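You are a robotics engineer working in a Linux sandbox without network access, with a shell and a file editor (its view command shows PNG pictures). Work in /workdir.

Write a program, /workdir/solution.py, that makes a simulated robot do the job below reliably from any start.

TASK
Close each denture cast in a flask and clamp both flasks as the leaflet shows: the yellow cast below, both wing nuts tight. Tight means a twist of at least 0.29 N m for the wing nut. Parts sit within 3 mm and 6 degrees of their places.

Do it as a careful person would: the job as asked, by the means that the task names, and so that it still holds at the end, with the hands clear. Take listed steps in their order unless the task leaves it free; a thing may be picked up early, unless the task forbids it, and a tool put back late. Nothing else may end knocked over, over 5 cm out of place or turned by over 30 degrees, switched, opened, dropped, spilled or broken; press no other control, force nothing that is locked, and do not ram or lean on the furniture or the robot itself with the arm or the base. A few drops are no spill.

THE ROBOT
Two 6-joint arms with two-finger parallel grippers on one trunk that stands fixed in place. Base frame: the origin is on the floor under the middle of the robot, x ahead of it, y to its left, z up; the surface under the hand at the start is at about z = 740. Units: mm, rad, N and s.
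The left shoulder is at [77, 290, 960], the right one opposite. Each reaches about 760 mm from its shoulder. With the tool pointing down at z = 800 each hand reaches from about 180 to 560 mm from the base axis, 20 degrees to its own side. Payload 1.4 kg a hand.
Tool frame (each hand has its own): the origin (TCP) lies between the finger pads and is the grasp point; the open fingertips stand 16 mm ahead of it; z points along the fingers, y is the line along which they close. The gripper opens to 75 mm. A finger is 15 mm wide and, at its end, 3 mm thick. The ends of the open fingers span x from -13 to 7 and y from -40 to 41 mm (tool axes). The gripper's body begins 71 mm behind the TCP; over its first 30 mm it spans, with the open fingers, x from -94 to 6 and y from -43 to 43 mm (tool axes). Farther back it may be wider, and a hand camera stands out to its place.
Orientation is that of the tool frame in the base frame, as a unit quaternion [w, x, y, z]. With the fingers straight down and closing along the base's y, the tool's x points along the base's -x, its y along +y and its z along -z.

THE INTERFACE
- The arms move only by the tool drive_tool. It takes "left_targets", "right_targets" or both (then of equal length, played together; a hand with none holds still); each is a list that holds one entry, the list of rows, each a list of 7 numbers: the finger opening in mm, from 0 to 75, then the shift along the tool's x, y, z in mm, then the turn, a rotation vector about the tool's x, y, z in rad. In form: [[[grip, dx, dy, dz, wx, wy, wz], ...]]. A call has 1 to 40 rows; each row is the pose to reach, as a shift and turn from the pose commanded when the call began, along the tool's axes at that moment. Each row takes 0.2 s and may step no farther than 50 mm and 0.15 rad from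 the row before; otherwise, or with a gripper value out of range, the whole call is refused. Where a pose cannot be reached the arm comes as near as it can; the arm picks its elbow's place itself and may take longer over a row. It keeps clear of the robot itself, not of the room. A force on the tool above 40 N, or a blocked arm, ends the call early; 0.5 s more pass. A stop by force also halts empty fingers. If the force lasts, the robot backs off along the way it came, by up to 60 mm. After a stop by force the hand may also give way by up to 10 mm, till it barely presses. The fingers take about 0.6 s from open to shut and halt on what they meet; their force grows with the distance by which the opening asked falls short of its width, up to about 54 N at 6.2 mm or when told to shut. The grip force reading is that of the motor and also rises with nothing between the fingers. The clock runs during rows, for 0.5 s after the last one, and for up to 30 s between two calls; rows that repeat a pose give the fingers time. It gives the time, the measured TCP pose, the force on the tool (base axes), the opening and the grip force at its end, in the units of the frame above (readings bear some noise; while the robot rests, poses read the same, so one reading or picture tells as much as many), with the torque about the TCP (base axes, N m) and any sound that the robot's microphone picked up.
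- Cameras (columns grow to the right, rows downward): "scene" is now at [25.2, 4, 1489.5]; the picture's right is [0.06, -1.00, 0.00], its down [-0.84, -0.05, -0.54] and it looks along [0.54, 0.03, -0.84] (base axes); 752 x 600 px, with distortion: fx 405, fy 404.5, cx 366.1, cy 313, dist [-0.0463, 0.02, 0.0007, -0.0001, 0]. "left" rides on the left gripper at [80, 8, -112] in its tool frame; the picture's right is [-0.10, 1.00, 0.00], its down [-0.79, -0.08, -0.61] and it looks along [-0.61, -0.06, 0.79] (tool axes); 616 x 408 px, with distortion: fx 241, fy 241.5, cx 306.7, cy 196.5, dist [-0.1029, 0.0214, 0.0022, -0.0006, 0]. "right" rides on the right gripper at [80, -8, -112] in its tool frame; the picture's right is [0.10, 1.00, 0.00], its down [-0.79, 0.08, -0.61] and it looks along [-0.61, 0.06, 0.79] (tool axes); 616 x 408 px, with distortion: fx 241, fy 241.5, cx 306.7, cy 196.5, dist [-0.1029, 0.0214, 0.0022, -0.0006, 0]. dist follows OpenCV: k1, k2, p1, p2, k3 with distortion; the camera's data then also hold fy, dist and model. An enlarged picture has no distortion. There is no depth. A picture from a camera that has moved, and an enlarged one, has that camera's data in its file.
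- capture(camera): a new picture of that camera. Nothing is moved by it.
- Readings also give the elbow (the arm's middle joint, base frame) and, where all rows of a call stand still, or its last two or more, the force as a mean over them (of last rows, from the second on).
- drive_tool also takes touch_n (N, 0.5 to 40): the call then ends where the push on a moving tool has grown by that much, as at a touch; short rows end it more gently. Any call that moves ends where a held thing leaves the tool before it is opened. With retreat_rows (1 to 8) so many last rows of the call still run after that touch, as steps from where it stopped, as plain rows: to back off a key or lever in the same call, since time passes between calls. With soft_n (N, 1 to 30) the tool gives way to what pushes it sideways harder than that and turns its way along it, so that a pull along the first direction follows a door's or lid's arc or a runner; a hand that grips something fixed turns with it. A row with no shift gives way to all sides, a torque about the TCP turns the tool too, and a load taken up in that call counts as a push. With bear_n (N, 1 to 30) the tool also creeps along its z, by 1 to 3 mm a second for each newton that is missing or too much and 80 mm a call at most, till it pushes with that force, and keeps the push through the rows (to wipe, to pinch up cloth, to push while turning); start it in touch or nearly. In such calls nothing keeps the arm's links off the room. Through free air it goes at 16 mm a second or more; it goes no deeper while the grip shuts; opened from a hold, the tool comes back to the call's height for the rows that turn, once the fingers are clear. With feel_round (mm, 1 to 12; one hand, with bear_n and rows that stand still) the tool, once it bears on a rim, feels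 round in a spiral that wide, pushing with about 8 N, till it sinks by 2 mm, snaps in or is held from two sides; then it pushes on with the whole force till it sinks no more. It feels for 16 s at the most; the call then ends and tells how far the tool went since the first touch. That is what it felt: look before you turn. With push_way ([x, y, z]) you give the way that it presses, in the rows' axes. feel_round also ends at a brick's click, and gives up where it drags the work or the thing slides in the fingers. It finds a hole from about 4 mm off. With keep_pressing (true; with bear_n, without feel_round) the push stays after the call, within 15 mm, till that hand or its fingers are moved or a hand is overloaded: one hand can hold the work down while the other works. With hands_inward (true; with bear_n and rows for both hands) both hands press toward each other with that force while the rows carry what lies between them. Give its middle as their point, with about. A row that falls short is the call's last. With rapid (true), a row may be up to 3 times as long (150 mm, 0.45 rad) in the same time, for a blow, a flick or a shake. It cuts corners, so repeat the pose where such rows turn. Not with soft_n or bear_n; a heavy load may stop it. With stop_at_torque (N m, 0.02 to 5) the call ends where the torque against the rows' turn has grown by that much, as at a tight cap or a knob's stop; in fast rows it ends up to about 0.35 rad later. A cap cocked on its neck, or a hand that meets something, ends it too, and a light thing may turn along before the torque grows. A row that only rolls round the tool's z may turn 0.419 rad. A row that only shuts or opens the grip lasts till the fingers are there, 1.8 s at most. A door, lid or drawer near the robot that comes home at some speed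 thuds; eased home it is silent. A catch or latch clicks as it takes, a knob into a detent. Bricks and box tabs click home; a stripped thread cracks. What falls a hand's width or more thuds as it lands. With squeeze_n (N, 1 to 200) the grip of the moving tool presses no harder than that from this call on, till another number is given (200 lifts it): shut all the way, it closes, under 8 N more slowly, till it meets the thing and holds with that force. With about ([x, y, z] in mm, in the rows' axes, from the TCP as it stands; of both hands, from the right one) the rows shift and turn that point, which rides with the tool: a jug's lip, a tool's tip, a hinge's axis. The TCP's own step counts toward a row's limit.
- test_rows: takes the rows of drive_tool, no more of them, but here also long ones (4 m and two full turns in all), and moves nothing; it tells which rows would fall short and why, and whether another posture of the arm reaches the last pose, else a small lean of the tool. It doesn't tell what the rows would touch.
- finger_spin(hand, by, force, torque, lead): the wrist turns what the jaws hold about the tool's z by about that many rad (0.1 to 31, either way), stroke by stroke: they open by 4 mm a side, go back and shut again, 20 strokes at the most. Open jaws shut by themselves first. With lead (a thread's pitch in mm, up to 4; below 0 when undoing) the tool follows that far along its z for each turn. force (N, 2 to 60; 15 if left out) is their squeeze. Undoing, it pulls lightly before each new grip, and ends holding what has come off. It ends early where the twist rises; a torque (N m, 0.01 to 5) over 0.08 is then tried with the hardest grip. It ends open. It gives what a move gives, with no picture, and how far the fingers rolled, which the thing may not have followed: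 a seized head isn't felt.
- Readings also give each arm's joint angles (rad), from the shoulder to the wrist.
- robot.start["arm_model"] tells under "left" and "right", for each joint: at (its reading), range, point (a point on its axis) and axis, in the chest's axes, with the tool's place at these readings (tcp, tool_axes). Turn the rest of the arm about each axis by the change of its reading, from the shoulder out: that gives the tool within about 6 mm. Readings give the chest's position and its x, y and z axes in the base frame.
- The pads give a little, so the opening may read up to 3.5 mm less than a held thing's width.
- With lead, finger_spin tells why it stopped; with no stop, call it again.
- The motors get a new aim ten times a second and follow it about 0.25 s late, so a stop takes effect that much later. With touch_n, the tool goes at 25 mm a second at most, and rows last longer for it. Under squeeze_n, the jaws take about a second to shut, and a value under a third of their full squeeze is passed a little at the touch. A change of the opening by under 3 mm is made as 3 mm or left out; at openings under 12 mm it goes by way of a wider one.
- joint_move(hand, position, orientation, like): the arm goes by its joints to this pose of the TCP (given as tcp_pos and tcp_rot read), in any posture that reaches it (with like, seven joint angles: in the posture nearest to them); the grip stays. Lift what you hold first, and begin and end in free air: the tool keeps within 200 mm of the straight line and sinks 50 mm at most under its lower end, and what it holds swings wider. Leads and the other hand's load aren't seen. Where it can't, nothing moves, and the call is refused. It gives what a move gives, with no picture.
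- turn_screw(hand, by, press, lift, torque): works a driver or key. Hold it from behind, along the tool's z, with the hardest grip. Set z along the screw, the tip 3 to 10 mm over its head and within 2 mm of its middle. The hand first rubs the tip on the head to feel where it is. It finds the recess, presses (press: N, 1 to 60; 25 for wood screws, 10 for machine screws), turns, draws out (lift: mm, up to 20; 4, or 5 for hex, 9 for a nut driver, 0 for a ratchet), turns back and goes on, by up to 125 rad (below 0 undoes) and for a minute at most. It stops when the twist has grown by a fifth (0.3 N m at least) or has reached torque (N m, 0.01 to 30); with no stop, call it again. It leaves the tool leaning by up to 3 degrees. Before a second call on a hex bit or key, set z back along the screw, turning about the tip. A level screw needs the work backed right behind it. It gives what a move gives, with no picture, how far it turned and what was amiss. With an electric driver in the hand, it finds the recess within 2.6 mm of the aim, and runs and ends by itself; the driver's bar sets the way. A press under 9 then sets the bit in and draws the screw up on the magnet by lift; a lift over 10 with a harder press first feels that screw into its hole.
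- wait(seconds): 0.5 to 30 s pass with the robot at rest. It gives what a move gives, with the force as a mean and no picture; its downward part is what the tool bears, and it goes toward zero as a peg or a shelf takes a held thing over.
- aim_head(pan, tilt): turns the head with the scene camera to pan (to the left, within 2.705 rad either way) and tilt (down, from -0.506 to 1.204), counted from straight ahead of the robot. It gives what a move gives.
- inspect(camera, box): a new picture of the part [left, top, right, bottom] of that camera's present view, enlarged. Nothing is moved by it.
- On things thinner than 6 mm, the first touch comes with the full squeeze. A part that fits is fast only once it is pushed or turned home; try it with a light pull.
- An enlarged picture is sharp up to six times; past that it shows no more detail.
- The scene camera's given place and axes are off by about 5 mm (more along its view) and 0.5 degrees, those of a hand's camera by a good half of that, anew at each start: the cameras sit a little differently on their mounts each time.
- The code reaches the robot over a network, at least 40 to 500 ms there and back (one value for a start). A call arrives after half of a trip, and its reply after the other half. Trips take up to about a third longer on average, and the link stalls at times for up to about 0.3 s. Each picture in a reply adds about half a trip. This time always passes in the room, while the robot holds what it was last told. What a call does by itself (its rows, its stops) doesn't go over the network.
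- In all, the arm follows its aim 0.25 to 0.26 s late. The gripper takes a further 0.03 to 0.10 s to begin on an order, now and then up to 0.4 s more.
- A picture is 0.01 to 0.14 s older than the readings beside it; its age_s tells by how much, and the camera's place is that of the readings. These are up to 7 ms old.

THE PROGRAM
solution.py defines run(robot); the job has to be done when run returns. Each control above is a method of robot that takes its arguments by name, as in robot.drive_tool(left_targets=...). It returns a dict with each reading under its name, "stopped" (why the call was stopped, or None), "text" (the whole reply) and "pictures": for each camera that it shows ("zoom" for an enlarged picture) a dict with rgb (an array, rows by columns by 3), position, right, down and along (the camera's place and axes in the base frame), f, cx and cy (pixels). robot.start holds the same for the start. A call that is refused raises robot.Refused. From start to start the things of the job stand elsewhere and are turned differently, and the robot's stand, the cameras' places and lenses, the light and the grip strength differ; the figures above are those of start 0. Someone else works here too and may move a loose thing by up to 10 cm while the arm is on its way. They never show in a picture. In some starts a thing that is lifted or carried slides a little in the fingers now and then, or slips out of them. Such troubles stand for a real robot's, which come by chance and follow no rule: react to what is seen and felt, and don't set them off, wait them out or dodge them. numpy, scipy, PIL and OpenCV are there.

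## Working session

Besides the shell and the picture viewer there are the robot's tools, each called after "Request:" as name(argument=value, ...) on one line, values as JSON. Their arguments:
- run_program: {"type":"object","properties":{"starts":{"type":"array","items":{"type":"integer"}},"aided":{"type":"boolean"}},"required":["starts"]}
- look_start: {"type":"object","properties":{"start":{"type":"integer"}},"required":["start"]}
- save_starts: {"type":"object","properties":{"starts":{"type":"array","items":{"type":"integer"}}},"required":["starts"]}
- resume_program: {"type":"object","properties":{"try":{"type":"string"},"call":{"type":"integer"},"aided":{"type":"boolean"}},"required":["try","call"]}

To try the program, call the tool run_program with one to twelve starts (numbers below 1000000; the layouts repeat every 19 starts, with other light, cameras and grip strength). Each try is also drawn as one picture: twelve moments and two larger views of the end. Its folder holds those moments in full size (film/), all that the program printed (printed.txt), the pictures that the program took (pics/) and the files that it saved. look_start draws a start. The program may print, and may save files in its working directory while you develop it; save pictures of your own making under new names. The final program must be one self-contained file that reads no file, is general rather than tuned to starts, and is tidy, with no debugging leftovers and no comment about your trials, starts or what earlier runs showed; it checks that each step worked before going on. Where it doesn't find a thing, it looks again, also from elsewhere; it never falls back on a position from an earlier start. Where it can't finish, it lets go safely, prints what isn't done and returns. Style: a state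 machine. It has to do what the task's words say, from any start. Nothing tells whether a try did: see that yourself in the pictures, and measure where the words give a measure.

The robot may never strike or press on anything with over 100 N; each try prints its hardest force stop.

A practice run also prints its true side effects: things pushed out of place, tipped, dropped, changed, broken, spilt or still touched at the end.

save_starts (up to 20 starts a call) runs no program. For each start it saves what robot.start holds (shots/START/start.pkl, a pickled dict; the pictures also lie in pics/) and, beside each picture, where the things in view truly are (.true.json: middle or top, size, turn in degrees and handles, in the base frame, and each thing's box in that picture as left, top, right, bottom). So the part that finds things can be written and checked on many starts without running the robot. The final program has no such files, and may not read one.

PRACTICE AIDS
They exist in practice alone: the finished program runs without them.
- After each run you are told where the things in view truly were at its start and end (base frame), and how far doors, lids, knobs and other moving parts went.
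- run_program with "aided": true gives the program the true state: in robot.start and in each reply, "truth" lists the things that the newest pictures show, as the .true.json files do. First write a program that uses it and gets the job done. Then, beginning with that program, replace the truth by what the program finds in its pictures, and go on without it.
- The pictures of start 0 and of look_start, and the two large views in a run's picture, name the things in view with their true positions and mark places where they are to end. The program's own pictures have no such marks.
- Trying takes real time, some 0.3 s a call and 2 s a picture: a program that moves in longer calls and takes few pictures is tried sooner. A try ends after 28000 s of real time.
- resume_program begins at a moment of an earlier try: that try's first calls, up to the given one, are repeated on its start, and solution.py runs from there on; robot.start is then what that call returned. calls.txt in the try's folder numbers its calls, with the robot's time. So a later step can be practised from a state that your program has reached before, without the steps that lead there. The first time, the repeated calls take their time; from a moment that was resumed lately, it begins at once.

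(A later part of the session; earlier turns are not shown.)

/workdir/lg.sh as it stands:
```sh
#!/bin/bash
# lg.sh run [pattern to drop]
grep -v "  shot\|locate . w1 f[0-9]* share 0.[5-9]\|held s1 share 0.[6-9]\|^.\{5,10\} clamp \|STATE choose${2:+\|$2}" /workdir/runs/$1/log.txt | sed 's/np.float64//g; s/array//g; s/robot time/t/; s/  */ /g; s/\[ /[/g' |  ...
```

```bash
cd /workdir/dev; cat eyes.py see.py
```

```text
from see import *
# ---------------------------------------------------------------- what is known, and how it is kept true

# The leaflet's steps: the part, the height of its seat, and how far above that its guide begins.
STEPS = [('bottom', 13.7, 4), ('yellow cast', 19.7, 7), ('ring', 35.6, 5), ('lid', 62.3, 5),
         ('bottom', 72.8, 0), ('blue cast', 78.8, 7), ('ring', 94.7, 5), ('lid', 121.4, 5),
         ('plate', 131.9, 63.9), ('spring', 141.7, 54.1), ('spring', 141.7, 54.1), ('yoke', 171.7, 24.1),
         ('nut', 192.6, 3.2), ('nut', 192.6, 3.2)]


class Bench:
    """The table: the clamp with what rides on it, the loose parts, and the room between them."""

    def __init__(self):
        self.clamp, self.loose = None, []
        self.free, self.tall = None, np.empty((0, 3))

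    @property
    def stack(self):
        return [self.clamp, *self.clamp.riders] if self.clamp else []

    @property
    def bodies(self):
        return self.stack + self.loose

    def cloud(self, *without):
        return np.vstack([SHOULDER_PLATE, self.tall] + [body.cloud for body in self.bodies if body not in without])

    def missing(self):
        kinds = ['clamp'] + [kind for kind, _, _ in STEPS]
        for body in self.bodies:
            kinds.remove(body.kind)
        return kinds

    def add(self, bodies):
        for body in bodies:
            if body.kind == 'clamp':
                self.clamp = body
            else:
                self.loose.append(body)


def track(view, body, scene, spread):
    """Follows a body that may have shifted on the table; false if the view shows that it is gone."""
    pairs, before = [(view, one) for one in [body, *body.riders]], body.T
    if support(pairs, scene)[1] < 10:
        return True
    info = information((spread, spread, *ON_TABLE, spread))
    sweep(pairs, body, info, scene, int(150 * spread))
    refine(pairs, {body: (body.T, information((spread, spread, 2, 0.1, 0.1, spread)))}, scene, (3, 2))
    share, _ = support(pairs, scene)
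    step = gap(body.T, before) * (1, 1, 0, 0, 0, 1)
    body.move(nudged(before, step) if share > 0.45 else before)
    return share > 0.45


class Eyes:
    """Takes pictures, and corrects the bench and the arms by them."""

    def __init__(self, robot, bench):
        self.robot, self.bench = robot, bench
        self.lenses = dict(robot.start['pictures'])
        self.head, self.head_error = robot.start['head pan, tilt'], np.eye(4)

    def whole(self, name, camera):
        return View(self.robot.capture(camera=name)['pictures'][name], camera)

    def enlarged(self, name, camera, points, margin=10):
        lens = self.lenses[name]
        local, size = apply(inv(camera.T), points), np.array(lens['rgb'].shape[1::-1])
        xy = np.clip(local[:, :2] / np.maximum(local[:, 2:], 10), -1.3, 1.3)
        square = (xy ** 2).sum(1, keepdims=True)
        k1, k2 = (0, 0) if lens.get('dist') is None else lens['dist'][:2]
        pixels = (lens['cx'], lens['cy']) + lens['f'] * xy * (1 + k1 * square + k2 * square ** 2)
        low = np.clip(pixels.min(0) - margin, 0, size - 70)
        high = np.clip(pixels.max(0) + margin, low + 70, size)
        box = [int(edge) for edge in (*low, *high)]
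        return View(self.robot.inspect(camera=name, box=box)['pictures']['zoom'], camera)

    def survey(self, turn=0.0):
        """Goes over the table with the head's camera; the arms must be out of its way."""
        bench, stated = self.bench, stated_pose(self.lenses['scene'])
        if turn:
            self.robot.aim_head(pan=self.head[0] + turn, tilt=self.head[1])
            stated = stated_pose(self.robot.capture(camera='scene')['pictures']['scene'])
        camera = Frame(stated @ self.head_error)
        views = [self.enlarged('scene', camera, block(260, 800, y - 260, y + 260, TABLE, TABLE)) for y in (-500, -90, 320)]
        if turn:
            self.robot.aim_head(pan=self.head[0], tilt=self.head[1])
        if bench.clamp:
            view = best_view(views, bench.clamp.middle)
            if not any(track(view, bench.clamp, bench.bodies, spread) for spread in (5, 15, 40)) and not bench.clamp.riders:
                bench.clamp = None
        bench.loose = [part for part in bench.loose if track(best_view(views, part.middle), part, bench.bodies, 5)]
        bench.add(search(views, bench.missing(), bench.bodies))
        if bench.free is None and bench.bodies:
            tidy_up(views, bench.bodies)
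            self.head_error = inv(stated) @ camera.T
            bench.free, bench.tall = chart(views, bench.bodies)
        for view in views: shot('survey', view, bench.bodies)  #DBG
        log('survey missing', bench.missing())  #DBG

    def hand(self, arm):
        """The hand's camera where the readings put it, with the hand's bodies as its riders."""
        tool = arm.tool()
        riders = [Body('finger', tool @ shift(y=sign * arm.opening / 2), FINGERS[sign]) for sign in FINGERS]
        riders.append(Body('palm', tool, PALM))
        if arm.held:
            arm.held.move(tool @ arm.hold)
            riders.append(arm.held)
        return Frame(tool @ arm.mount, riders)

    def calibrate(self, arm):
        """Finds how the camera sits on its hand, from the open fingers."""
        camera = self.hand(arm)
        fingers, camera.riders = camera.riders[:2], []
        view = self.enlarged(arm.name, camera, apply(arm.tool(), block(-8, 8, -45, 45, -25, 22)), 12)
        pairs, info = [(view, finger) for finger in fingers], information((1.7, 1.7, 1.7, 0.2, 0.2, 0.2))
        priors = {camera: (camera.T, info)}
        sweep(pairs, camera, info, fingers)
        refine(pairs, priors, fingers, (6, 4, 3))
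        log('calibrate', deg(gap(inv(arm.tool()) @ camera.T, arm.mount)), support(pairs, fingers)); shot('fingers', view, fingers)  #DBG
        if support(pairs, fingers)[0] > 0.4:
            arm.mount = inv(arm.tool()) @ camera.T

    def locate(self, arm, view, bodies, loose=()):
        """Fits a hand's camera to the bodies; those in loose may have shifted a little."""
        camera, (T, covariance, _) = view.camera, arm.camera()
        scene, pairs = self.bench.bodies + camera.riders, [(view, body) for body in bodies]
        for widening in (1, 3, 9):
            camera.move(T)
            info = np.linalg.inv(covariance + widening * np.linalg.inv(information((1.5, 1.5, 1, 0.3, 0.3, 0.3))))
            sweep(pairs, camera, info, scene, 1200, 240)
            copies = {body: body.T for body in loose}
            priors = {camera: (T, np.linalg.inv(widening * covariance))}
            priors.update({body: (body.T, information((1.5, 1.5, *ON_TABLE, 1.5))) for body in loose})
            H = refine(pairs, priors, scene, (4, 3, 2), 300)
            share, seen = support(pairs, scene)
            log(f'  locate {arm.name[0]} w{widening} f{view.f:.0f} share {share:.2f} seen {seen:.0f}', deg(gap(camera.T, T)))  #DBG
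            if share > 0.4 and seen > 12:
                arm.learn(camera.T, np.linalg.inv(H)[:6, :6] / widening)
                return True
            for body, before in copies.items():
                body.move(before)
        camera.move(T)
        return False

    def look_around(self, arm, part=None):
        """Takes a hand's bearings from all it sees, and follows a part that is not where it was."""
        bench, view = self.bench, self.whole(arm.name, self.hand(arm))
        near = [body for body in bench.bodies
                if norm(body.middle - view.T[:3, 3]) < 420 and view.shows(view.project(body.cloud[::20])).any()]
        found = self.locate(arm, view, near, [body for body in near if body in bench.loose])
        if part and not track(view, part, bench.bodies + view.camera.riders, 4):
            bench.loose.remove(part)
            bench.add(search([view], [part.kind], bench.bodies + view.camera.riders))
            found = False
        shot('around', view, bench.bodies + view.camera.riders)  #DBG
        return found

    def look_at(self, arm, bodies, points):
        """Takes a hand's bearings from these bodies in a close view of the points."""
        view = self.enlarged(arm.name, self.hand(arm), points)
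        found = self.locate(arm, view, bodies)
        shot('at', view, self.bench.bodies + view.camera.riders)  #DBG
        return view if found else None

    def feel_out(self, arm, view):
        """Fits the held part in its hand; false if the view does not show it there."""
        part, tool = arm.held, view.T @ inv(arm.mount)
        scene, pairs = self.bench.bodies + view.camera.riders, [(view, arm.held)]
        lever = np.cross(np.eye(3), tool[:3, 3] - part.T[:3, 3]).T
        at_tool = np.kron(np.eye(2), tool[:3, :3].T) @ np.block([[np.eye(3), lever], [np.zeros((3, 3)), np.eye(3)]])
        for spread in (1, 2.5, 5):
            part.move(tool @ arm.hold)
            info = at_tool.T @ information(spread * np.array((1.5, 0.7, 1.5, 1.2, 2, 1.2))) @ at_tool
            sweep(pairs, part, info, scene)
            refine(pairs, {part: (tool @ arm.hold, info)}, scene, (4, 3, 2))
            share, seen = support(pairs, scene)
            log(f'  held s{spread} share {share:.2f} seen {seen:.0f}', deg(gap(inv(tool) @ part.T, arm.hold)))  #DBG
            if share > 0.5:
                arm.hold = inv(tool) @ part.T
                shot('held', view, scene)  #DBG
                return True
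        shot('unheld', view, scene)  #DBG
        return False

    def judge(self, view, part, spreads=(1.2, 3, 7), shares=1.0):
        """Fits a part that was let go; false if the view does not show it near its pose."""
        scene, pairs, before = self.bench.bodies + view.camera.riders, [(view, part)], part.T
        for spread in spreads:
            part.move(before)
            info = information(spread * np.ones(6) * shares)
            sweep(pairs, part, info, scene)
            refine(pairs, {part: (before, info)}, scene, (4, 3, 2))
            share, seen = support(pairs, scene)
            log(f'  judge s{spread} share {share:.2f} seen {seen:.0f}', deg(gap(part.T, before)))  #DBG
            if share > 0.5:
                shot('judge', view, scene)  #DBG
                return True
        part.move(before)
        return False


def shot(name, view, bodies):  #DBG
    import pickle  #DBG
    DBG['n'] += 1  #DBG
    log(f'  shot {DBG["n"]} {name}')  #DBG
    pickle.dump((cv2.imencode('.jpg', view.rgb.astype(np.uint8), [1, 95])[1], view.f, view.centre, view.T, [(b.kind, b.T, b.shape is FINGERS[1] or (b.kind == 'finger' and b.shape.middle[1] > 0)) for b in bodies], DBG.get('truth')), open(f's{DBG["n"]:03d}.pkl', 'wb'))  #DBG

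def truth_near(p):  #DBG
    t = min(DBG.get('truth') or [], key=lambda t: norm(np.array(t.get('centre', (0, 0, 0))) - p), default=None)  #DBG
    return t and ('TRUE', t['name'], t['centre'], t['yaw'], t['tilt'], t['foot_top_z'])  #DBG
from room import *
# ---------------------------------------------------------------- finding parts on the table

CELL = 2.5
GRID = np.stack(np.meshgrid(np.arange(150, 900, CELL), np.arange(-800, 650, CELL), indexing='ij'), -1)
WITHIN_REACH = np.min([norm(GRID - (60, 300 * side), axis=2) for side in (1, -1)], 0) < 780
MAIN_COLOUR = {'clamp': SLATE, 'bottom': BRASS, 'ring': BRASS, 'lid': BRASS, 'yellow cast': GUM, 'blue cast': GUM,
               'plate': STEEL, 'yoke': RED, 'spring': GREEN, 'nut': (110, 110, 113)}
# The turn after which a part looks the same again.
PERIOD = {'plate': math.pi, 'yoke': math.pi, 'nut': math.pi, 'spring': 1e-3}
ON_TABLE = (0.1, 0.05, 0.05)


def disc(radius):
    n = 2 * int(radius / CELL) + 1
    return cv2.getStructuringElement(cv2.MORPH_ELLIPSE, (n, n))


def cell_of(xy):
    return tuple(np.clip(np.round((np.asarray(xy)[..., :2] - GRID[0, 0]) / CELL).astype(int), 0,
                         np.array(GRID.shape[:2]) - 1).T)


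def from_above(views, known=()):
    """The table as seen from above, relative to the bench's colour; NaN where hidden or known."""
    points = np.dstack([GRID, np.full(GRID.shape[:2], TABLE + 10)])
    above, nearest = np.full(points.shape, np.nan), np.full(GRID.shape[:2], np.inf)
    for view in views:
        pixels = view.project(points)
        seen = view.shows(pixels.reshape(-1, 2)).reshape(nearest.shape)
        rgb = view.sample(pixels)
        some = rgb[seen & WITHIN_REACH]
        if len(some) < 200:
            continue
        low, high = np.percentile(some.min(1), (60, 90))
        view.bench = np.median(some[(some.min(1) >= low) & (some.min(1) <= high)], 0)
        rgb /= view.bench
        light = cv2.morphologyEx(cv2.medianBlur(rgb.min(2) * seen, 5), cv2.MORPH_CLOSE, np.ones((41, 41)))
        rgb /= np.clip(cv2.blur(light, (15, 15)), 0.7, 1.2)[..., None]
        off_centre = np.where(seen, abs(pixels / view.size - 0.5).max(2), np.inf)
        better = off_centre < nearest
        above[better], nearest[better] = rgb[better], off_centre[better]
    covered = np.zeros(nearest.shape, np.uint8)
    for body in known:
        cloud = body.cloud[body.cloud[:, 2] < views[0].T[2, 3] - 60]
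        covered[cell_of(views[0].on_level(views[0].project(cloud), TABLE + 10))] = 1
    above[ndimage.binary_fill_holes(cv2.dilate(covered, disc(9)))] = np.nan
    return above


def unlike_bench(above):
    return np.clip(norm(contrast(200 * above, np.full(3, 200.0)), axis=2) / 0.12 - 0.5, 0, 1)


def candidates(above, kind):
    """Places where the part's colour shows with bare bench around it, the best first."""
    shape = SHAPES[kind]
    tint = contrast(200 * above, np.array(MAIN_COLOUR[kind]) * 0.9)
    hue = norm(contrast(np.array(MAIN_COLOUR[kind]), np.array(BENCH))[1:])
    unlike = np.nan_to_num(unlike_bench(above), nan=0.15)
    like = np.nan_to_num(np.exp(-norm(tint / (0.6, 0.2 + 0.6 * hue, 0.2 + 0.3 * hue), axis=2) ** 2)) * unlike
    half = shape.high[:2] - shape.middle[:2] + (0, 5)
    span = CELL * np.arange(-int(half.max() / CELL) - 12, int(half.max() / CELL) + 13)
    offsets = np.stack(np.meshgrid(span, span, indexing='ij'), -1)
    response = np.zeros(like.shape)
    for yaw in np.arange(0, math.pi, rad(15 if half[0] > 60 else 180)):
        beyond = norm(np.maximum(abs(offsets @ rot_z(yaw)[:2, :2]) - half + 10, 0), axis=2) - 10
        inner, outer = (beyond < 0) * 1.0, (abs(beyond - 20) < 8) * 1.0
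        response = np.maximum(response, cv2.filter2D(like, -1, inner / inner.sum())
                              * (1 - 1.3 * cv2.filter2D(unlike, -1, outer / outer.sum())))
    response = ndimage.gaussian_filter(response, 2)
    peaks = (response == ndimage.maximum_filter(response, int(1.5 * half[0] / CELL))) & (response > 0.04) & WITHIN_REACH
    return GRID[peaks][np.argsort(-response[peaks])]


def best_view(views, point):
    return min(views, key=lambda view: abs(view.project(point) / view.size - 0.5).max())


def filling(view, body, others):
    """The share of a body's area that shows in its colours."""
    pixels = view.project(body.cloud[::1 + len(body.shape.cloud) // 400])
    _, colour = trace(view, [body, *others], pixels)
    seen = view.sample(pixels[None])[0] / view.bench * BENCH
    hue = norm(contrast(colour, np.array(BENCH))[:, 1:], axis=1)[:, None]
    tolerance = (0.2, 0.1, 0.1) + 0.4 * hue + (colour.max(1, keepdims=True) < 140) * (0.3, 0, 0)
    return float(np.mean(np.exp(-norm(contrast(seen, colour) / tolerance, axis=1) ** 2) * view.shows(pixels)))


def match(view, kind, xy, others, reach=16.0):
    """The best fit of an upright part near a place, with the share of its edges that show."""
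    shape = FROM_AFAR[kind]
    grain = norm(view.T[:3, 3] - (*xy, TABLE)) / view.f
    scale = int(2 ** np.clip(round(math.log2(min(4.0, shape.radius / 10) / grain)), 0, 3))
    steps = np.arange(-reach, reach + 1, 3.0)
    steps = np.stack(np.meshgrid(steps, steps, 0), -1).reshape(-1, 3)
    found = []
    for yaw in np.arange(0, PERIOD.get(kind, 2 * math.pi), rad(12) if shape.radius < 70 else rad(6)):
        body = Body(kind, flat(*xy, yaw) @ shift(*-shape.middle[:2]), shape)
        edges = Edges(view, body, (), 150)
        if len(edges) > 8:
            score = edges.score(view.project(apply(body.T, edges.points)[:, None] + steps), scale)
            body.move(shift(*steps[score.argmax()]) @ body.T)
            found.append((score.max() / (edges.weights.sum() + 3), body))
    fits = []
    for _, body in sorted(found, key=lambda item: -item[0])[:4]:
        sweep([(view, body)], body, information((2, 2, *ON_TABLE, 5)), others, 200)
        refine([(view, body)], {body: (levelled(body.T), information((5, 5, 3, 0.1, 0.1, 5)))}, others, (3, 2))
        share, seen = support([(view, body)], others)
        fits.append((share * seen / (seen + 3) * math.sqrt(filling(view, body, others)), Body(kind, body.T)))
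    return max(fits, key=lambda fit: fit[0], default=(0, None))


def levelled(T, z=TABLE):
    return flat(T[0, 3], T[1, 3], yaw_of(T), z)


def overlap(body, others):
    return any(body.shape.hull.distance(apply(inv(body.T), other.cloud)) < -4 for other in others)


def search(views, kinds, known):
    """Finds parts of these kinds, one for each entry, apart from the known ones."""
    above = from_above(views, known)
    fits = []
    for kind in dict.fromkeys(kinds):
        rivals = sum(MAIN_COLOUR[other] == MAIN_COLOUR[kind] for other in kinds)
        for xy in candidates(above, kind)[:rivals + 3]:
            fits.append(match(best_view(views, np.array([*xy, TABLE])), kind, xy, known))
    found, wanted = [], list(kinds)
    for share, body in sorted(fits, key=lambda fit: -fit[0]):
        if body: body.share = share  #DBG
        if share > 0.42 and body.kind in wanted and not overlap(body, [*known, *found]):
            wanted.remove(body.kind)
            found.append(body)
    search.fits = fits  #DBG
    return found


def tidy_up(views, bodies):
    """Fits the head camera and the parts together, with the parts flat on the table."""
    camera = views[0].camera
    priors = {body: (levelled(body.T), information((20, 20, *ON_TABLE, 10))) for body in bodies}
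    priors[camera] = (camera.T, information((3, 3, 7, 0.5, 0.5, 0.3)))
    refine([(best_view(views, body.middle), body) for body in bodies], priors, bodies, (3, 3, 2))
    for body in bodies:
        body.move(levelled(body.T))


def chart(views, bodies):
    """How far each cell lies within the free table, and points on what else stands there."""
    above = from_above(views, bodies)
    unlike = unlike_bench(above)
    bare = cv2.morphologyEx(np.uint8(unlike < 0.3), cv2.MORPH_OPEN, disc(20))
    for body in bodies:
        cv2.circle(bare, tuple(int(k) for k in cell_of(body.middle)[::-1]), int(0.5 * body.shape.radius / CELL), 1, -1)
    labels, _ = ndimage.label(cv2.dilate(bare, disc(30)))
    bare &= labels == np.bincount(labels[bare > 0]).argmax()
    table = cv2.fillConvexPoly(np.zeros_like(bare), cv2.convexHull(cv2.findNonZero(bare)), 1)
    marked = cv2.morphologyEx(np.uint8(unlike > 0.6) & cv2.erode(table, disc(12)), cv2.MORPH_CLOSE, np.ones((15, 15)))
    marked = cv2.morphologyEx(marked, cv2.MORPH_OPEN, np.ones((13, 37)))
    rim = GRID[(marked > cv2.erode(marked, disc(3))) & (GRID[..., 0] > 500)]
    rim = thinned(level(rim, 0), 12)[:, :2]
    eye = views[0].T[:2, 3]
    leaning = [level(rim + 0.2 * z * unit(rim - eye), TABLE + z) for z in range(0, 280, 14)]
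    return CELL * ndimage.distance_transform_edt(np.pad(table & ~marked, 1))[1:-1, 1:-1], np.vstack(leaning)
```

```bash
cd /workdir/dev; cat parts.py arm.py geo.py
```

```text
from mdl import *
# Each part stands on z = 0.  The flask's flat back faces +y, and the posts stand on the x axis.

FLASK = mirrored([(15.9, -43.7), (35.8, -30.8), (47.7, 0.1), (47.7, 26.5), (38.1, 40.8)])
CAST = mirrored([(0, -30.4), (20.4, -23), (33.6, 13.2), (25.5, 28.4)])
POSTS = (-68.0, 68.0)
POST_TOP = 196.0


def flask(z, grow=0.0):
    return outline(FLASK, z, grow, 8.7)


def clamp_shape():
    shape = solid(Shape(), [outline(rectangle(85.8, 55.5), z, 0, 11.2) for z in (0, 13.4)], SLATE)
    shape.loft([flask(13.4, 6.2), flask(17.4, 6.2), flask(17.4, 3.6), flask(14.1, 0.9), flask(13.4, 0.9)], SLATE)
    for x in POSTS:
        solid(shape, [circle(4.85, 13.4, x), circle(4.85, 192.3, x), circle(4.1, 192.3, x), circle(4.1, 195.6, x)],
              STEEL, mute=(3,))
    return shape.finish()


def bottom_shape():
    loops = [flask(0), flask(21.8), flask(21.8, -4.1), flask(26.7, -5.8), flask(26.7, -7.1), flask(12.5, -7.1)]
    return solid(Shape(), loops, [BRASS] * 6 + [PLASTER]).finish()


def ring_shape():
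    return tube(Shape(), [flask(0), flask(31.8), flask(31.8, -3.75), flask(0, -3.75)], BRASS).finish()


def lid_shape():
    window = np.clip(flask(0)[:, :2], (-29, -16), (29, 16))
    shape = tube(Shape(), [flask(0, -4.6), flask(5.2, -3.9), flask(5.2), flask(10.5), level(window, 10.5),
                           level(window, 5.2)], BRASS)
    return solid(shape, [outline(rectangle(7, 16), z) for z in (5.2, 10.5)], BRASS).finish()


def bar_shape(width, height, rounding, colour):
    shape = solid(Shape(), [outline(rectangle(83, width / 2), z, 0, rounding) for z in (0, height)], colour)
    for x in POSTS:
        shape.loft([circle(r, height + 0.05, x) for r in (6.7, 5.7, 0)], [colour, tuple(0.35 * np.array(colour))])
    return shape.finish()


def spring_shape():
    loops = [circle(r, z) for r, z in ((8.6, 0), (10.1, 2), (10.1, 28), (8.6, 30), (8.1, 30), (6.6, 28), (6.6, 0))]
    colours = [GREEN] * 4 + [(48, 88, 58), (36, 70, 44), GREEN]
    return tube(Shape(), loops, colours, smooth=(0, 1, 2, 3, 4, 6)).finish(1.5)


def nut_shape(top, smooth):
    """Bright steel: its top is light when seen from the side, and dark where it mirrors the hand."""
    shape = solid(Shape(), [circle(9.9, 0), circle(9.9, 12.25), circle(5.25, 12.25), circle(5.25, 0.5)],
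                  [STEEL, STEEL, top, (110, 110, 110), (61, 61, 61)], smooth=smooth)
    x, z = np.array([(9.2, 1.3), (17.1, 5.6), (23.7, 17.2), (22.2, 22.7), (15.6, 22.2), (8.9, 11.5)]).T
    for sign in (1, -1):
        solid(shape, [np.column_stack([sign * x, np.full(6, sign * y), z]) for y in (1.95, -1.95)], [STEEL, top, STEEL],
              smooth=(1, 2))
    return shape.finish(1.5)


def arch(t):
    """A point of the row of teeth, with the ways along and across it."""
    along = unit(np.array([25.3 * math.cos(t), 46.9 * math.sin(t), 0]))
    return np.array([25.3 * math.sin(t), 24.9 - 46.9 * math.cos(t), 0]), along, np.cross(UP, along)


def cast_shape(colour):
    tiers = [outline(CAST, z, grow, 4) for z, grow in ((0, 0), (9.9, 0), (9.9, -1.2), (11.7, -1.2))]
    shape = solid(Shape(), tiers, colour)
    section = circle(1, 0, n=10)
    gum = [point + np.outer(6.55 * section[:, 0], across) + np.outer(13.8 + 6.3 * section[:, 1], UP)
           for point, _, across in map(arch, np.linspace(-1.6, 1.6, 15))]
    solid(shape, gum, GUM, smooth=range(2, 15))
    palate = np.array([arch(t)[0][:2] for t in np.linspace(-1.38, 1.38, 7)])
    solid(shape, [level(palate, 12), level(palate, 19)], GUM)
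    teeth = [(0.16, 4.5, 2.4, 23.2), (0.41, 3.5, 2.4, 23.2), (0.64, 4, 3.3, 23.2), (0.84, 3.6, 4.1, 21.7),
             (1.03, 3.6, 4.1, 21.7), (1.23, 4.5, 5, 21.7), (1.42, 4.5, 5, 21.7)]
    for t, length, width, height in teeth:
        for point, along, across in (arch(t), arch(-t)):
            frame = pose(np.column_stack([length * along, width * across, 4.1 * UP]), point + height * UP)
            crown = [apply(frame, circle(r, z, n=8)) for r, z in ((0.85, -0.7), (1.04, 0), (0.9, 0.6), (0.5, 1))]
            solid(shape, crown, TOOTH, smooth=range(9))
    return shape.finish()


def finger_shape(sign):
    """A finger in the tool's frame, its pad on y = 0."""
    sections = [(-62, -90, 4, 24, 16), (-48, -66, 4, 24, 14), (-38, -46.3, 4.1, 18.8, 10.6), (-14.1, -28.8, 7.6, 6.3, 5),
                (13.3, -9.9, 7, 1.7, 2.6), (16, -5, 4.7, 1.8, 1.8)]
    loops = [level(np.array([(back, 0), (front, 0), (front, sign * thick), (back, sign * thin)][::sign]), z)
             for z, back, front, thick, thin in sections]
    return solid(Shape(), loops, BLACK, smooth=range(9)).finish(1.5)


SHAPES = {'clamp': clamp_shape(), 'bottom': bottom_shape(), 'ring': ring_shape(), 'lid': lid_shape(),
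          'yellow cast': cast_shape(YELLOW), 'blue cast': cast_shape(BLUE), 'plate': bar_shape(48, 9.7, 10, STEEL),
          'yoke': bar_shape(25.8, 11.6, 8.5, RED), 'spring': spring_shape(), 'nut': nut_shape((92, 92, 95), (1, 2))}
FROM_AFAR = {**SHAPES, 'nut': nut_shape(STEEL, ())}
FINGERS = {sign: finger_shape(sign) for sign in (1, -1)}


from vis import *
# ---------------------------------------------------------------- arms

DOWN = np.diag([-1.0, 1.0, -1.0])
WRIST_TO_TCP = np.array([44.0, 0.0, 166.3])
LOWEST = np.array([-2.3, -1.3, 0.45, -1.535, -1.535, -2.058])
HIGHEST = np.array([2.3, 2.05, 3.05, 1.535, 1.535, 2.058])
STIFFNESS = np.array([80.0, 80.0, 80.0, 10.0, 10.0, 10.0])
FRICTION = np.array([7.5, 27.0, 19.0, 19.0, 20.0, 16.0]) / 1000
PRELOAD = np.array([5.0, 0.0, 0.0, 8.0, 8.0, 7.0]) / 1000
SCATTER = np.array([1.8, 3.5, 3.0, 3.0, 2.0, 2.0]) / 1000
WEIGHT = {'bottom': 5.4, 'ring': 2.9, 'lid': 4.0, 'yellow cast': 1.2, 'blue cast': 1.2, 'plate': 5.5, 'yoke': 3.5}
# Spreads of an arm's errors: its joints' zeros, its base, its tool, and what changes with posture.
ARM_ERRORS = np.array([0.022] * 6 + [4.5] * 3 + [0.012] * 3 + [1.0] * 3 + [0.004] * 3 + [1.3, 1.3, 0.8] + [0.003] * 3)


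def links(side, q):
    """Where shoulder, elbow, forearm's end and wrist are, and the tool's pose."""
    swing, pitch = rot_z(q[0]), rot_y(q[1] + q[2] + q[3] - math.pi)
    shoulder = np.array([60.0, 300.0 * side, 960.0]) + 20 * swing[:, 0]
    elbow = shoulder + swing @ rot_y(q[1]) @ (0, 0, 264)
    forearm = elbow + swing @ rot_y(q[1] + q[2] - math.pi / 2) @ (245, 0, 60)
    wrist = forearm - 74 * swing @ pitch[:, 2]
    R = swing @ pitch @ rot_x(q[4]) @ rot_z(q[5]) @ DOWN
    return np.array([shoulder, elbow, forearm, wrist]), pose(R, wrist + R @ WRIST_TO_TCP)


def forward(side, q):
    return links(side, q)[1]


def inverse(side, T):
    """The joint angles for a tool pose, or None if it is too far."""
    x, y, z = T[:3, 3] - T[:3, :3] @ WRIST_TO_TCP - (60, 300 * side, 960)
    swing = math.atan2(y, x)
    M = rot_z(-swing) @ T[:3, :3] @ DOWN
    pitch = math.atan2(M[0, 2], M[2, 2])
    r, z = math.hypot(x, y) - 20 + 74 * math.sin(pitch), z + 74 * math.cos(pitch)
    upper, lower = 264, math.hypot(245, 60)
    cosine = (r * r + z * z - upper ** 2 - lower ** 2) / (2 * upper * lower)
    if abs(cosine) > 1:
        return None
    bend = math.acos(cosine)
    lean = math.atan2(r, z) - math.atan2(lower * math.sin(bend), upper + lower * cosine)
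    elbow = bend + math.atan2(60, 245)
    return np.array([swing, lean, elbow, wrap(pitch + math.pi - lean - elbow), math.asin(np.clip(-M[1, 2], -1, 1)),
                     math.atan2(M[1, 0], M[1, 1])])


def jacobian(side, q):
    T = forward(side, q)
    return np.column_stack([gap(forward(side, q + step), T) for step in 1e-5 * np.eye(6)]) / 1e-5


def leeway(q):
    """How far the joints are from their limits, with room left to overcome friction."""
    return -9.0 if q is None else float((np.minimum(q - LOWEST, HIGHEST - q) - FRICTION).min())


class Arm:
    """An arm's readings, what is known of its errors and friction, and what it holds."""

    def __init__(self, name, start):
        self.name, self.side = name, 1 if name == 'left' else -1
        self.errors, self.doubt = np.zeros(len(ARM_ERRORS)), np.diag(ARM_ERRORS ** 2)
        self.q = None
        self.read(start)
        self.aim, self.grip = self.q.copy(), 75.0
        self.mount = inv(forward(self.side, self.q)) @ stated_pose(start['pictures'][name])
        self.friction, self.sag, self.load_sag = FRICTION.copy(), np.zeros(6), np.zeros(6)
        self.held, self.hold = None, None

    def read(self, reply):
        angles = reply[self.name + '_joint angles']
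        q = np.array([-self.side * angles[0], angles[1], angles[3], angles[4],
                      self.side * (angles[5] - math.pi / 2), self.side * angles[6]])
        J = jacobian(self.side, q)[:3]
        miss = reply[self.name + '_tcp_pos'] - forward(self.side, q)[:3, 3]
        q += J.T @ np.linalg.solve(J @ J.T + 2e4 * np.eye(3), miss)
        if self.q is not None:
            travel = norm(q - self.q)
            keep = np.ones(len(ARM_ERRORS))
            keep[18:] = math.exp(-travel / 1.5 - 0.05 * min(travel / 0.01, 1))
            self.errors *= keep
            self.doubt = self.doubt * np.outer(keep, keep) + np.diag((1 - keep ** 2) * ARM_ERRORS ** 2)
        self.q, self.opening = q, reply[self.name + '_opening']
        self.force = np.array(reply[self.name + '_ft_force'])
        self.torque = np.array(reply[self.name + '_wrist_torque'])

    def frames(self, errors):
        base = shift(60, 300 * self.side, 960)
        return nudged(base, errors[6:12]) @ inv(base), nudged(np.eye(4), errors[12:18])

    def tool(self, q=None, errors=None):
        """Where the tool truly is at these readings."""
        errors = self.errors if errors is None else errors
        base, tip = self.frames(errors)
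        return nudged(base @ forward(self.side, (self.q if q is None else q) + errors[:6]) @ tip, errors[18:])

    def joints(self, T):
        """The readings at which the tool truly has this pose, or None."""
        base, tip = self.frames(self.errors)
        q = inverse(self.side, inv(base) @ nudged(T, -self.errors[18:]) @ inv(tip))
        return None if q is None else q - self.errors[:6]

    def nearest(self, T):
        """Readings for a pose, with the fingers tipped outward as little as the reach demands; or None."""
        axis = np.cross(self.outward(T[:3, 3]), UP)
        tipped = (self.joints(nudged(T, np.r_[0, 0, 0, rad(pitch) * axis])) for pitch in np.arange(0, 12, 0.5))
        return next((q for q in tipped if q is not None and q[3] < HIGHEST[3] - 0.03 and q[2] > LOWEST[2] + 0.2), None)

    def outward(self, point):
        return unit((point - np.array([60, 300 * self.side, 0])) * (1, 1, 0))

    def camera(self, q=None):
        """The hand camera's pose, its covariance, and how it depends on the arm's errors."""
        T = self.tool(q) @ self.mount
        J = np.column_stack([gap(self.tool(q, self.errors + step) @ self.mount, T) / step.sum()
                             for step in np.diag(0.01 * ARM_ERRORS)])
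        return T, J @ self.doubt @ J.T, J

    def learn(self, T, covariance):
        """Takes in the camera's pose as fitted to a picture, with camera() as the prior."""
        _, before, J = self.camera()
        gain = self.doubt @ J.T @ np.linalg.inv(before)
        for _ in range(2):
            self.errors += gain @ gap(T, self.tool() @ self.mount)
        self.doubt -= gain @ (before - covariance) @ gain.T

    def motion(self, point, q=None):
        """How a point that rides with the tool shifts, and how the tool turns, with each joint."""
        q = self.q if q is None else q
        J = jacobian(self.side, q + self.errors[:6])
        J[:3] += np.cross(J[3:].T, point - self.tool(q)[:3, 3]).T
        return J

    def strain(self, force, point, q=None):
        """How far the commands must lead the joints for the tool to exert a force."""
        return self.motion(point, q)[:3].T @ force / 1000 / STIFFNESS

    def neutral(self, q):
        """The command that holds the arm and its load at these readings."""
        if not self.held:
            return q + self.sag
        middle = apply(self.tool(q) @ self.hold, self.held.shape.middle)
        return q + self.sag + self.load_sag + self.strain(WEIGHT.get(self.held.kind, 0) * UP, middle, q)

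    def aims(self, path):
        """The commands that make the joints follow a path of readings in spite of friction."""
        steps = np.diff(np.vstack([self.q, path]), axis=0)
        return np.array([self.neutral(q) for q in path]) + self.friction * np.sign(steps) * (abs(steps) > 1e-5)

    def adapt(self, start, path):
        """Learns sag and friction from where a free move has ended."""
        before = np.vstack([start, path])[-4:][0]
        way = np.sign(path[-1] - before) * (abs(path[-1] - before) > 0.002)
        miss = np.clip(path[-1] - self.q, -0.015, 0.015)
        sag = self.load_sag if self.held else self.sag
        sag[:] = np.clip(sag + 0.35 * miss * abs(way), -0.06, 0.06)
        self.friction = np.clip(self.friction + 0.2 * miss * way, 0.5 * FRICTION, 1.6 * FRICTION)


class Stopped(Exception):
    """A move ended early."""


class Drive:
    """Sends joint paths to the robot as rows."""

    def __init__(self, robot):
        self.robot = robot
        self.arms = [Arm(name, robot.start) for name in ('left', 'right')]
        for arm in self.arms:
            self.anchor(arm)

    def note(self, reply):
        for arm in self.arms:
            arm.read(reply)
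        return reply

    def anchor(self, arm):
        """Makes the commanded pose known, by commanding the pose that the arm has."""
        arm.aim = np.clip(arm.neutral(arm.q), LOWEST, HIGHEST)
        T = forward(arm.side, arm.aim)
        self.note(self.robot.joint_move(hand=arm.name, position=T[:3, 3].tolist(),
                                        orientation=np.roll(Rotation.from_matrix(T[:3, :3]).as_quat(), 1).tolist()))

    def send(self, aims, **options):
        """Plays the commands {arm: joint angles}, one a row, or more rows where a step is too long."""
        arms = list(aims)
        count = max(len(aims[arm]) for arm in arms)
        last, steps = np.array([arm.aim for arm in arms]), []
        for k in range(count):
            goal = np.clip([aims[arm][min(k, len(aims[arm]) - 1)] for arm in arms], LOWEST, HIGHEST)
            gaps = np.array([gap(forward(arm.side, a), forward(arm.side, b)) for arm, a, b in zip(arms, goal, last)])
            length = max(norm(gaps[:, :3], axis=1).max() / 44, norm(gaps[:, 3:], axis=1).max() / 0.12)
            n = 1 + int(length / (3 if options.get('rapid') else 1))
            steps += list(np.linspace(last, goal, n + 1)[1:])
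            last = goal
        while steps:
            origins = [inv(forward(arm.side, arm.aim)) for arm in arms]
            rows = []
            while steps and len(rows) < 40 and not (rows and norm(np.array(rows[-1])[:, 4:], axis=1).max() > 1.8):
                last = steps.pop(0)
                rows.append([[float(arm.grip), *gap(origin @ forward(arm.side, q), np.eye(4)).tolist()]
                             for arm, origin, q in zip(arms, origins, last)])
            targets = {arm.name + '_targets': [[row[k] for row in rows]] for k, arm in enumerate(arms)}
            reply = self.note(self.robot.drive_tool(**targets, **options))
            DBG['reply'] = reply  #DBG
            for arm, q in zip(arms, last):
                arm.aim = q
            if reply['stopped']:
                for arm in arms:
                    self.anchor(arm)
                raise Stopped(reply['stopped'])

    def follow(self, paths, free=True, **options):
        """Moves the arms along {arm: readings, one a row} and rests them there."""
        aims, starts = {}, {arm: arm.q for arm in paths}
        for arm, path in paths.items():
            moving = arm.aims(path)
            aims[arm] = np.vstack([moving, moving[-1], arm.neutral(path[-1]) + PRELOAD])
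            still = abs(path - arm.q).max(0) < 4e-4
            aims[arm][:, still] = arm.aim[still]
        self.send(aims, **options)
        for arm, path in paths.items():
            log(f'  f {arm.name[0]} n{len(path)}', (arm.q - path[-1]) * 1000, 'mm', gap(arm.tool(), arm.tool(path[-1]))[:3], arm.held and arm.held.kind, arm.force)  #DBG
            if free:
                arm.adapt(starts[arm], path)

    def grip(self, arms, opening, squeeze=200):
        for arm in arms:
            arm.grip = opening
        self.send({arm: [arm.aim] for arm in arms}, squeeze_n=squeeze)

    def relax(self, arms):
        self.send({arm: [arm.neutral(arm.q)] for arm in arms})


def eased(length, stride):
    """Shares of a way, one a row, that start and end gently."""
    count = int(length / stride + 2 * min(math.sqrt(length / stride), 1.5)) + 1
    speed = np.minimum(np.minimum(np.arange(1, count + 1), np.arange(count, 0, -1)), 3.0)
    return np.cumsum(speed) / speed.sum()


def swing(arm, start, goal):
    """A path that is straight in the joints."""
    a, b = forward(arm.side, start), forward(arm.side, goal)
    step = gap(b, a)
    length = max(norm(step[:3]) / 40, norm(step[3:]) / 0.11, abs(goal - start).max() / 0.11)
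    return start + np.outer(eased(length, 1), goal - start)


def reached(arm, poses, start=None):
    """The path through some tool poses, as far as the arm reaches."""
    path = [arm.q if start is None else start]
    for q in map(arm.nearest, poses):
        path.append(path[-1] if q is None else np.clip(q, LOWEST, HIGHEST))
    return np.array(path[1:])


def straight(arm, T, stride=15.0):
    """A path that is straight for the tool."""
    start = arm.tool()
    step = gap(T, start)
    return reached(arm, [nudged(start, share * step) for share in eased(norm(step[:3]) + 200 * norm(step[3:]), stride)])


def correction(J, miss, weights):
    """The step of as few joints as pays that removes a miss; J tells what each joint does to it."""
    best, least = np.zeros(6), norm(weights @ miss) ** 2 - 1
    for choice in itertools.product((False, True), repeat=6):
        chosen = np.flatnonzero(choice)
        if len(chosen):
            A = weights @ J[:, chosen]
            step = np.linalg.solve(A.T @ A + 100 * np.eye(len(chosen)), A.T @ weights @ miss)
            cost = norm(weights @ miss - A @ step) ** 2 + norm(A * SCATTER[chosen]) ** 2
            if cost < least:
                best, least = np.zeros(6), cost
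                best[chosen] = step
    return best


"""Packs two denture flasks and clamps them.  Units: mm, rad, N, s."""
import itertools
import math

import cv2
import numpy as np
from scipy import ndimage
from scipy.sparse.csgraph import dijkstra
from scipy.spatial import ConvexHull, cKDTree
from scipy.spatial.transform import Rotation

# ---------------------------------------------------------------- poses

TABLE = 740.0
UP = np.array([0.0, 0.0, 1.0])
rad = math.radians
norm = np.linalg.norm


def rot(vector):
    return cv2.Rodrigues(np.asarray(vector, float))[0]


def rotvec(R):
    skew = np.array([R[2, 1] - R[1, 2], R[0, 2] - R[2, 0], R[1, 0] - R[0, 1]]) / 2
    sine, cosine = norm(skew), (np.trace(R) - 1) / 2
    if sine < 1e-6:
        return skew if cosine > 0 else cv2.Rodrigues(np.ascontiguousarray(R))[0].ravel()
    return skew * math.atan2(sine, cosine) / sine


def rot_x(a):
    c, s = math.cos(a), math.sin(a)
    return np.array([[1, 0, 0], [0, c, -s], [0, s, c]])


def rot_y(a):
    c, s = math.cos(a), math.sin(a)
    return np.array([[c, 0, s], [0, 1, 0], [-s, 0, c]])


def rot_z(a):
    c, s = math.cos(a), math.sin(a)
    return np.array([[c, -s, 0], [s, c, 0], [0, 0, 1]])


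def pose(R=None, p=(0, 0, 0)):
    T = np.eye(4)
    if R is not None:
        T[:3, :3] = R
    T[:3, 3] = p
    return T


def shift(x=0.0, y=0.0, z=0.0):
    return pose(None, (x, y, z))


def flat(x, y, yaw, z=TABLE):
    return pose(rot_z(yaw), (x, y, z))


def inv(T):
    return pose(T[:3, :3].T, -T[:3, :3].T @ T[:3, 3])


def apply(T, points):
    return np.asarray(points, float) @ T[:3, :3].T + T[:3, 3]


def nudged(T, step):
    """T shifted by step[:3] and turned about its own origin by step[3:], along the outer axes."""
    return pose(rot(step[3:]) @ T[:3, :3], T[:3, 3] + step[:3])


def gap(T, start):
    """The step that nudges start onto T."""
    return np.concatenate([T[:3, 3] - start[:3, 3], rotvec(T[:3, :3] @ start[:3, :3].T)])


def yaw_of(T):
    return math.atan2(T[1, 0] - T[0, 1], T[0, 0] + T[1, 1])


def tilt_of(T):
    return math.acos(np.clip(T[2, 2], -1, 1))


def wrap(a, period=2 * math.pi):
    return (a + period / 2) % period - period / 2


def unit(v):
    return v / np.maximum(norm(v, axis=-1, keepdims=True), 1e-9)


DBG = {'n': 0}  #DBG
np.set_printoptions(linewidth=200, suppress=True, precision=1, floatmode='fixed')  #DBG
def log(*a):  #DBG
    import time  #DBG
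    t = DBG.setdefault('t0', time.time())  #DBG
    f = DBG.get('f') or DBG.setdefault('f', open('log.txt', 'w', buffering=1))  #DBG
    print(f"{time.time() - t:4.0f} c{DBG.get('calls', 0)}", *[round(x, 2) if isinstance(x, float) else x for x in a], file=f)  #DBG
def deg(g): return g * [1, 1, 1, 57.3, 57.3, 57.3]  #DBG
```

```bash
cd /workdir; ./lg.sh 027_start1 '  f ' | grep -n "gripped\|at grasp\|MOVE\|held\|TROUBLE" | head -40; echo ----; ./lg.sh 027_start3 '  f ' | grep -n "gripped\|at grasp\|MOVE\|held\|TROUBLE" | head -30; echo ---; ./lg.sh 027_start12 '  f ' | grep "gripped\|MOVE\|held\|TROUBLE" | head -50 | tail -32
```

```text
6: 40 c8 MOVE ('plate', 'right', (2.2), 'p', 0, ([308.0, 7.0]), ([420.0, -260.0]))
8: 61 c15 at grasp [-0.3 1.1 0.6 -0.4 -0.2 0.1]
9: 63 c16 gripped plate 47.9 of 48 force 58.7
16: 134 c44 MOVE ('bottom', 'left', (2.8), 'p', -10, ([386.0, 242.0]), True)
18: 148 c52 at grasp [0.2 0.1 0.2 -0.5 0.4 0.3]
19: 149 c53 gripped bottom 7.2 of 7.1 force 59.1
30: 201 c69 MOVE ('yellow cast', 'right', (5.2), 'p', 0, ([316.0, -375.0]), ([360.0, -410.0]))
33: 220 c77 at grasp [0.4 -0.1 -0.1 -0.1 -0.1 -0.1]
34: 221 c78 gripped yellow cast 60.4 of 61 force 22.0
35: 225 c80 held s1 share 0.39 seen 169 [1.1 0.1 -0.2 -0.2 1.6 0.4]
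36: 225 c80 held s2.5 share 0.39 seen 170 [1.2 -0.0 -0.2 0.2 1.7 0.6]
37: 225 c80 held s5 share 0.36 seen 168 [0.5 0.2 0.5 -0.8 0.9 0.0]
38: 232 c85 TROUBLE Trouble('the yellow cast is not well in the hand')
40: 233 c85 MOVE ('yellow cast', 'right', (5.2), 'p', 0, ([316.0, -376.0]), ([360.0, -410.0]))
43: 240 c90 at grasp [0.5 0.8 1.1 0.1 0.3 -0.2]
44: 242 c91 gripped yellow cast 60.4 of 61 force 22.1
45: 245 c93 held s1 share 0.36 seen 169 [0.2 0.1 0.4 -0.2 1.0 0.3]
46: 245 c93 held s2.5 share 0.38 seen 170 [1.1 0.1 -0.5 -0.2 2.1 0.5]
47: 245 c93 held s5 share 0.38 seen 169 [0.6 0.0 0.0 -0.1 1.5 0.5]
48: 252 c98 TROUBLE Trouble('the yellow cast is not well in the hand')
50: 253 c98 MOVE ('yellow cast', 'right', (5.2), 'p', 0, ([317.0, -376.0]), ([360.0, -410.0]))
53: 260 c103 at grasp [0.7 -0.6 -0.0 -0.1 -0.0 0.2]
54: 262 c104 gripped yellow cast 60.4 of 61 force 22.6
55: 266 c106 held s1 share 0.38 seen 164 [0.2 0.2 -0.1 0.1 1.1 -0.5]
56: 266 c106 held s2.5 share 0.37 seen 168 [-0.1 0.3 0.4 -0.2 1.0 -0.7]
57: 266 c106 held s5 share 0.38 seen 169 [0.7 0.2 -0.5 0.4 1.9 -0.3]
58: 271 c111 TROUBLE Trouble('the yellow cast is not well in the hand')
60: 272 c111 MOVE ('yellow cast', 'right', (5.2), 'p', 0, ([317.0, -376.0]), ([360.0, -410.0]))
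63: 278 c116 at grasp [-0.6 0.5 -0.5 0.0 -0.1 0.1]
64: 279 c117 gripped yellow cast 60.4 of 61 force 22.7
65: 282 c119 held s1 share 0.37 seen 168 [0.4 0.1 -0.1 -0.1 1.1 0.3]
66: 282 c119 held s2.5 share 0.39 seen 171 [0.8 0.1 -0.5 0.2 1.8 0.5]
67: 282 c119 held s5 share 0.39 seen 171 [0.8 0.0 -0.6 0.2 1.8 0.5]
68: 290 c124 TROUBLE Trouble('the yellow cast is not well in the hand')
70: 290 c124 MOVE ('yellow cast', 'right', (5.2), 'p', 0, ([317.0, -377.0]), ([360.0, -410.0]))
73: 297 c129 at grasp [0.4 -0.7 0.7 0.1 0.0 0.0]
74: 299 c130 gripped yellow cast 60.4 of 61 force 22.1
75: 302 c132 held s1 share 0.38 seen 170 [0.5 0.2 -0.1 -0.1 1.3 -0.0]
76: 302 c132 held s2.5 share 0.38 seen 170 [0.5 0.0 0.0 0.2 1.4 0.1]
77: 302 c132 held s5 share 0.40 seen 168 [1.2 0.2 -0.8 -0.2 2.3 0.0]
----
6: 45 c8 MOVE ('plate', 'left', (2.3), 'p', 0, ([295.0, -41.0]), ([480.0, 160.0]))
8: 68 c14 at grasp [0.3 -0.6 -0.2 0.0 -0.1 -0.0]
9: 70 c15 gripped plate 47.9 of 48 force 51.3
11: 94 c24 MOVE ('bottom', 'left', (2.1), 'p', 0, ([404.0, 73.0]), ([420.0, 310.0]))
13: 104 c29 at grasp [0.4 -0.2 -0.5 0.0 -0.1 0.3]
14: 106 c30 gripped bottom 7.3 of 7.1 force 51.1
22: 183 c57 MOVE ('bottom', 'left', (3.6), 'p', -10, ([418.0, 309.0]), True)
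24: 199 c65 at grasp [-0.0 0.7 -1.6 0.1 -0.4 -0.2]
25: 201 c66 gripped bottom 8.8 of 7.1 force 51.4
38: 249 c86 MOVE ('yellow cast', 'right', (5.2), 'p', 0, ([334.0, -362.0]), ([360.0, -410.0]))
41: 264 c92 at grasp [0.9 0.2 0.3 0.2 -0.1 0.0]
42: 266 c93 gripped yellow cast 60.2 of 61 force 23.6
43: 269 c95 held s1 share 0.36 seen 169 [0.2 0.0 -0.5 0.1 1.0 0.2]
44: 269 c95 held s2.5 share 0.37 seen 168 [0.7 0.1 -0.8 0.1 1.8 0.3]
45: 269 c95 held s5 share 0.32 seen 167 [-0.8 0.3 0.6 -1.1 -0.1 -0.6]
46: 277 c100 TROUBLE Trouble('the yellow cast is not well in the hand')
48: 278 c100 MOVE ('yellow cast', 'right', (5.3), 'p', 0, ([336.0, -361.0]), ([390.0, -350.0]))
52: 286 c106 at grasp [0.4 -0.5 -0.0 -0.1 -0.1 0.2]
53: 287 c107 gripped yellow cast 60.5 of 61 force 23.5
54: 291 c109 held s1 share 0.36 seen 168 [-0.2 0.2 -0.1 0.3 0.8 -0.9]
55: 291 c109 held s2.5 share 0.30 seen 173 [-0.8 0.4 0.0 0.1 -2.6 -0.7]
56: 291 c109 held s5 share 0.37 seen 169 [0.3 0.1 -0.7 0.8 1.4 -0.7]
57: 297 c114 TROUBLE Trouble('the yellow cast is not well in the hand')
59: 297 c114 MOVE ('yellow cast', 'right', (5.3), 'p', 0, ([335.0, -361.0]), ([390.0, -350.0]))
62: 304 c119 at grasp [-1.2 -0.0 -0.9 0.1 -0.1 -0.1]
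63: 305 c120 gripped yellow cast 60.2 of 61 force 23.9
64: 308 c122 held s1 share 0.36 seen 168 [-0.2 -0.0 -0.4 0.0 1.1 0.3]
65: 309 c122 held s2.5 share 0.37 seen 173 [-0.1 -0.1 -0.4 0.3 1.3 0.5]
66: 309 c122 held s5 share 0.37 seen 173 [-0.0 -0.1 -0.6 0.5 1.3 0.5]
67: 316 c127 TROUBLE Trouble('the yellow cast is not well in the hand')
---
 590 c216 gripped blue cast 49.6 of 44.5 force 23.0
 595 c220 TROUBLE Trouble('the blue cast is not well in the hand')
 596 c220 MOVE ('blue cast', 'right', (4.5), 'p', 20, ([490.0, -198.0]), True)
 606 c227 gripped blue cast 49.3 of 44.5 force 23.7
 611 c231 TROUBLE Trouble('the blue cast is not well in the hand')
 612 c231 MOVE ('blue cast', 'right', (4.5), 'p', 20, ([492.0, -194.0]), True)
 622 c237 gripped blue cast 49.3 of 44.5 force 23.6
 627 c241 TROUBLE Trouble('the blue cast is not well in the hand')
 627 c241 MOVE ('blue cast', 'right', (4.5), 'p', 20, ([495.0, -190.0]), True)
 642 c250 TROUBLE Trouble('the fingers did not get round the blue cast')
 642 c250 MOVE ('blue cast', 'right', (4.5), 'p', 20, ([495.0, -190.0]), True)
 654 c258 gripped blue cast 49.6 of 44.5 force 24.2
 659 c262 TROUBLE Trouble('the blue cast is not well in the hand')
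 659 c262 MOVE ('blue cast', 'right', (4.5), 'p', 20, ([500.0, -185.0]), True)
 671 c270 gripped blue cast 49.6 of 44.5 force 24.0
 676 c274 TROUBLE Trouble('the blue cast is not well in the hand')
 676 c274 MOVE ('blue cast', 'right', (4.5), 'p', 20, ([502.0, -183.0]), True)
 686 c281 gripped blue cast 49.6 of 44.5 force 23.4
 691 c285 TROUBLE Trouble('the blue cast is not well in the hand')
 691 c285 MOVE ('blue cast', 'right', (4.5), 'p', 20, ([504.0, -179.0]), True)
 704 c293 gripped blue cast 49.6 of 44.5 force 23.5
 709 c297 TROUBLE Trouble('the blue cast is not well in the hand')
 710 c297 MOVE ('blue cast', 'right', (4.5), 'p', 20, ([507.0, -176.0]), True)
 726 c307 TROUBLE Trouble('the fingers did not get round the blue cast')
 726 c307 MOVE ('blue cast', 'right', (4.5), 'p', 20, ([507.0, -175.0]), True)
 737 c314 gripped blue cast 49.6 of 44.5 force 23.6
 742 c318 TROUBLE Trouble('the blue cast is not well in the hand')
 743 c318 MOVE ('blue cast', 'right', (4.5), 'p', 20, ([509.0, -172.0]), True)
 759 c328 TROUBLE Trouble('the fingers did not get round the blue cast')
 759 c328 MOVE ('blue cast', 'right', (4.5), 'p', 20, ([509.0, -172.0]), True)
 773 c337 gripped blue cast 49.6 of 44.5 force 23.4
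 778 c341 TROUBLE Trouble('the blue cast is not well in the hand')
```

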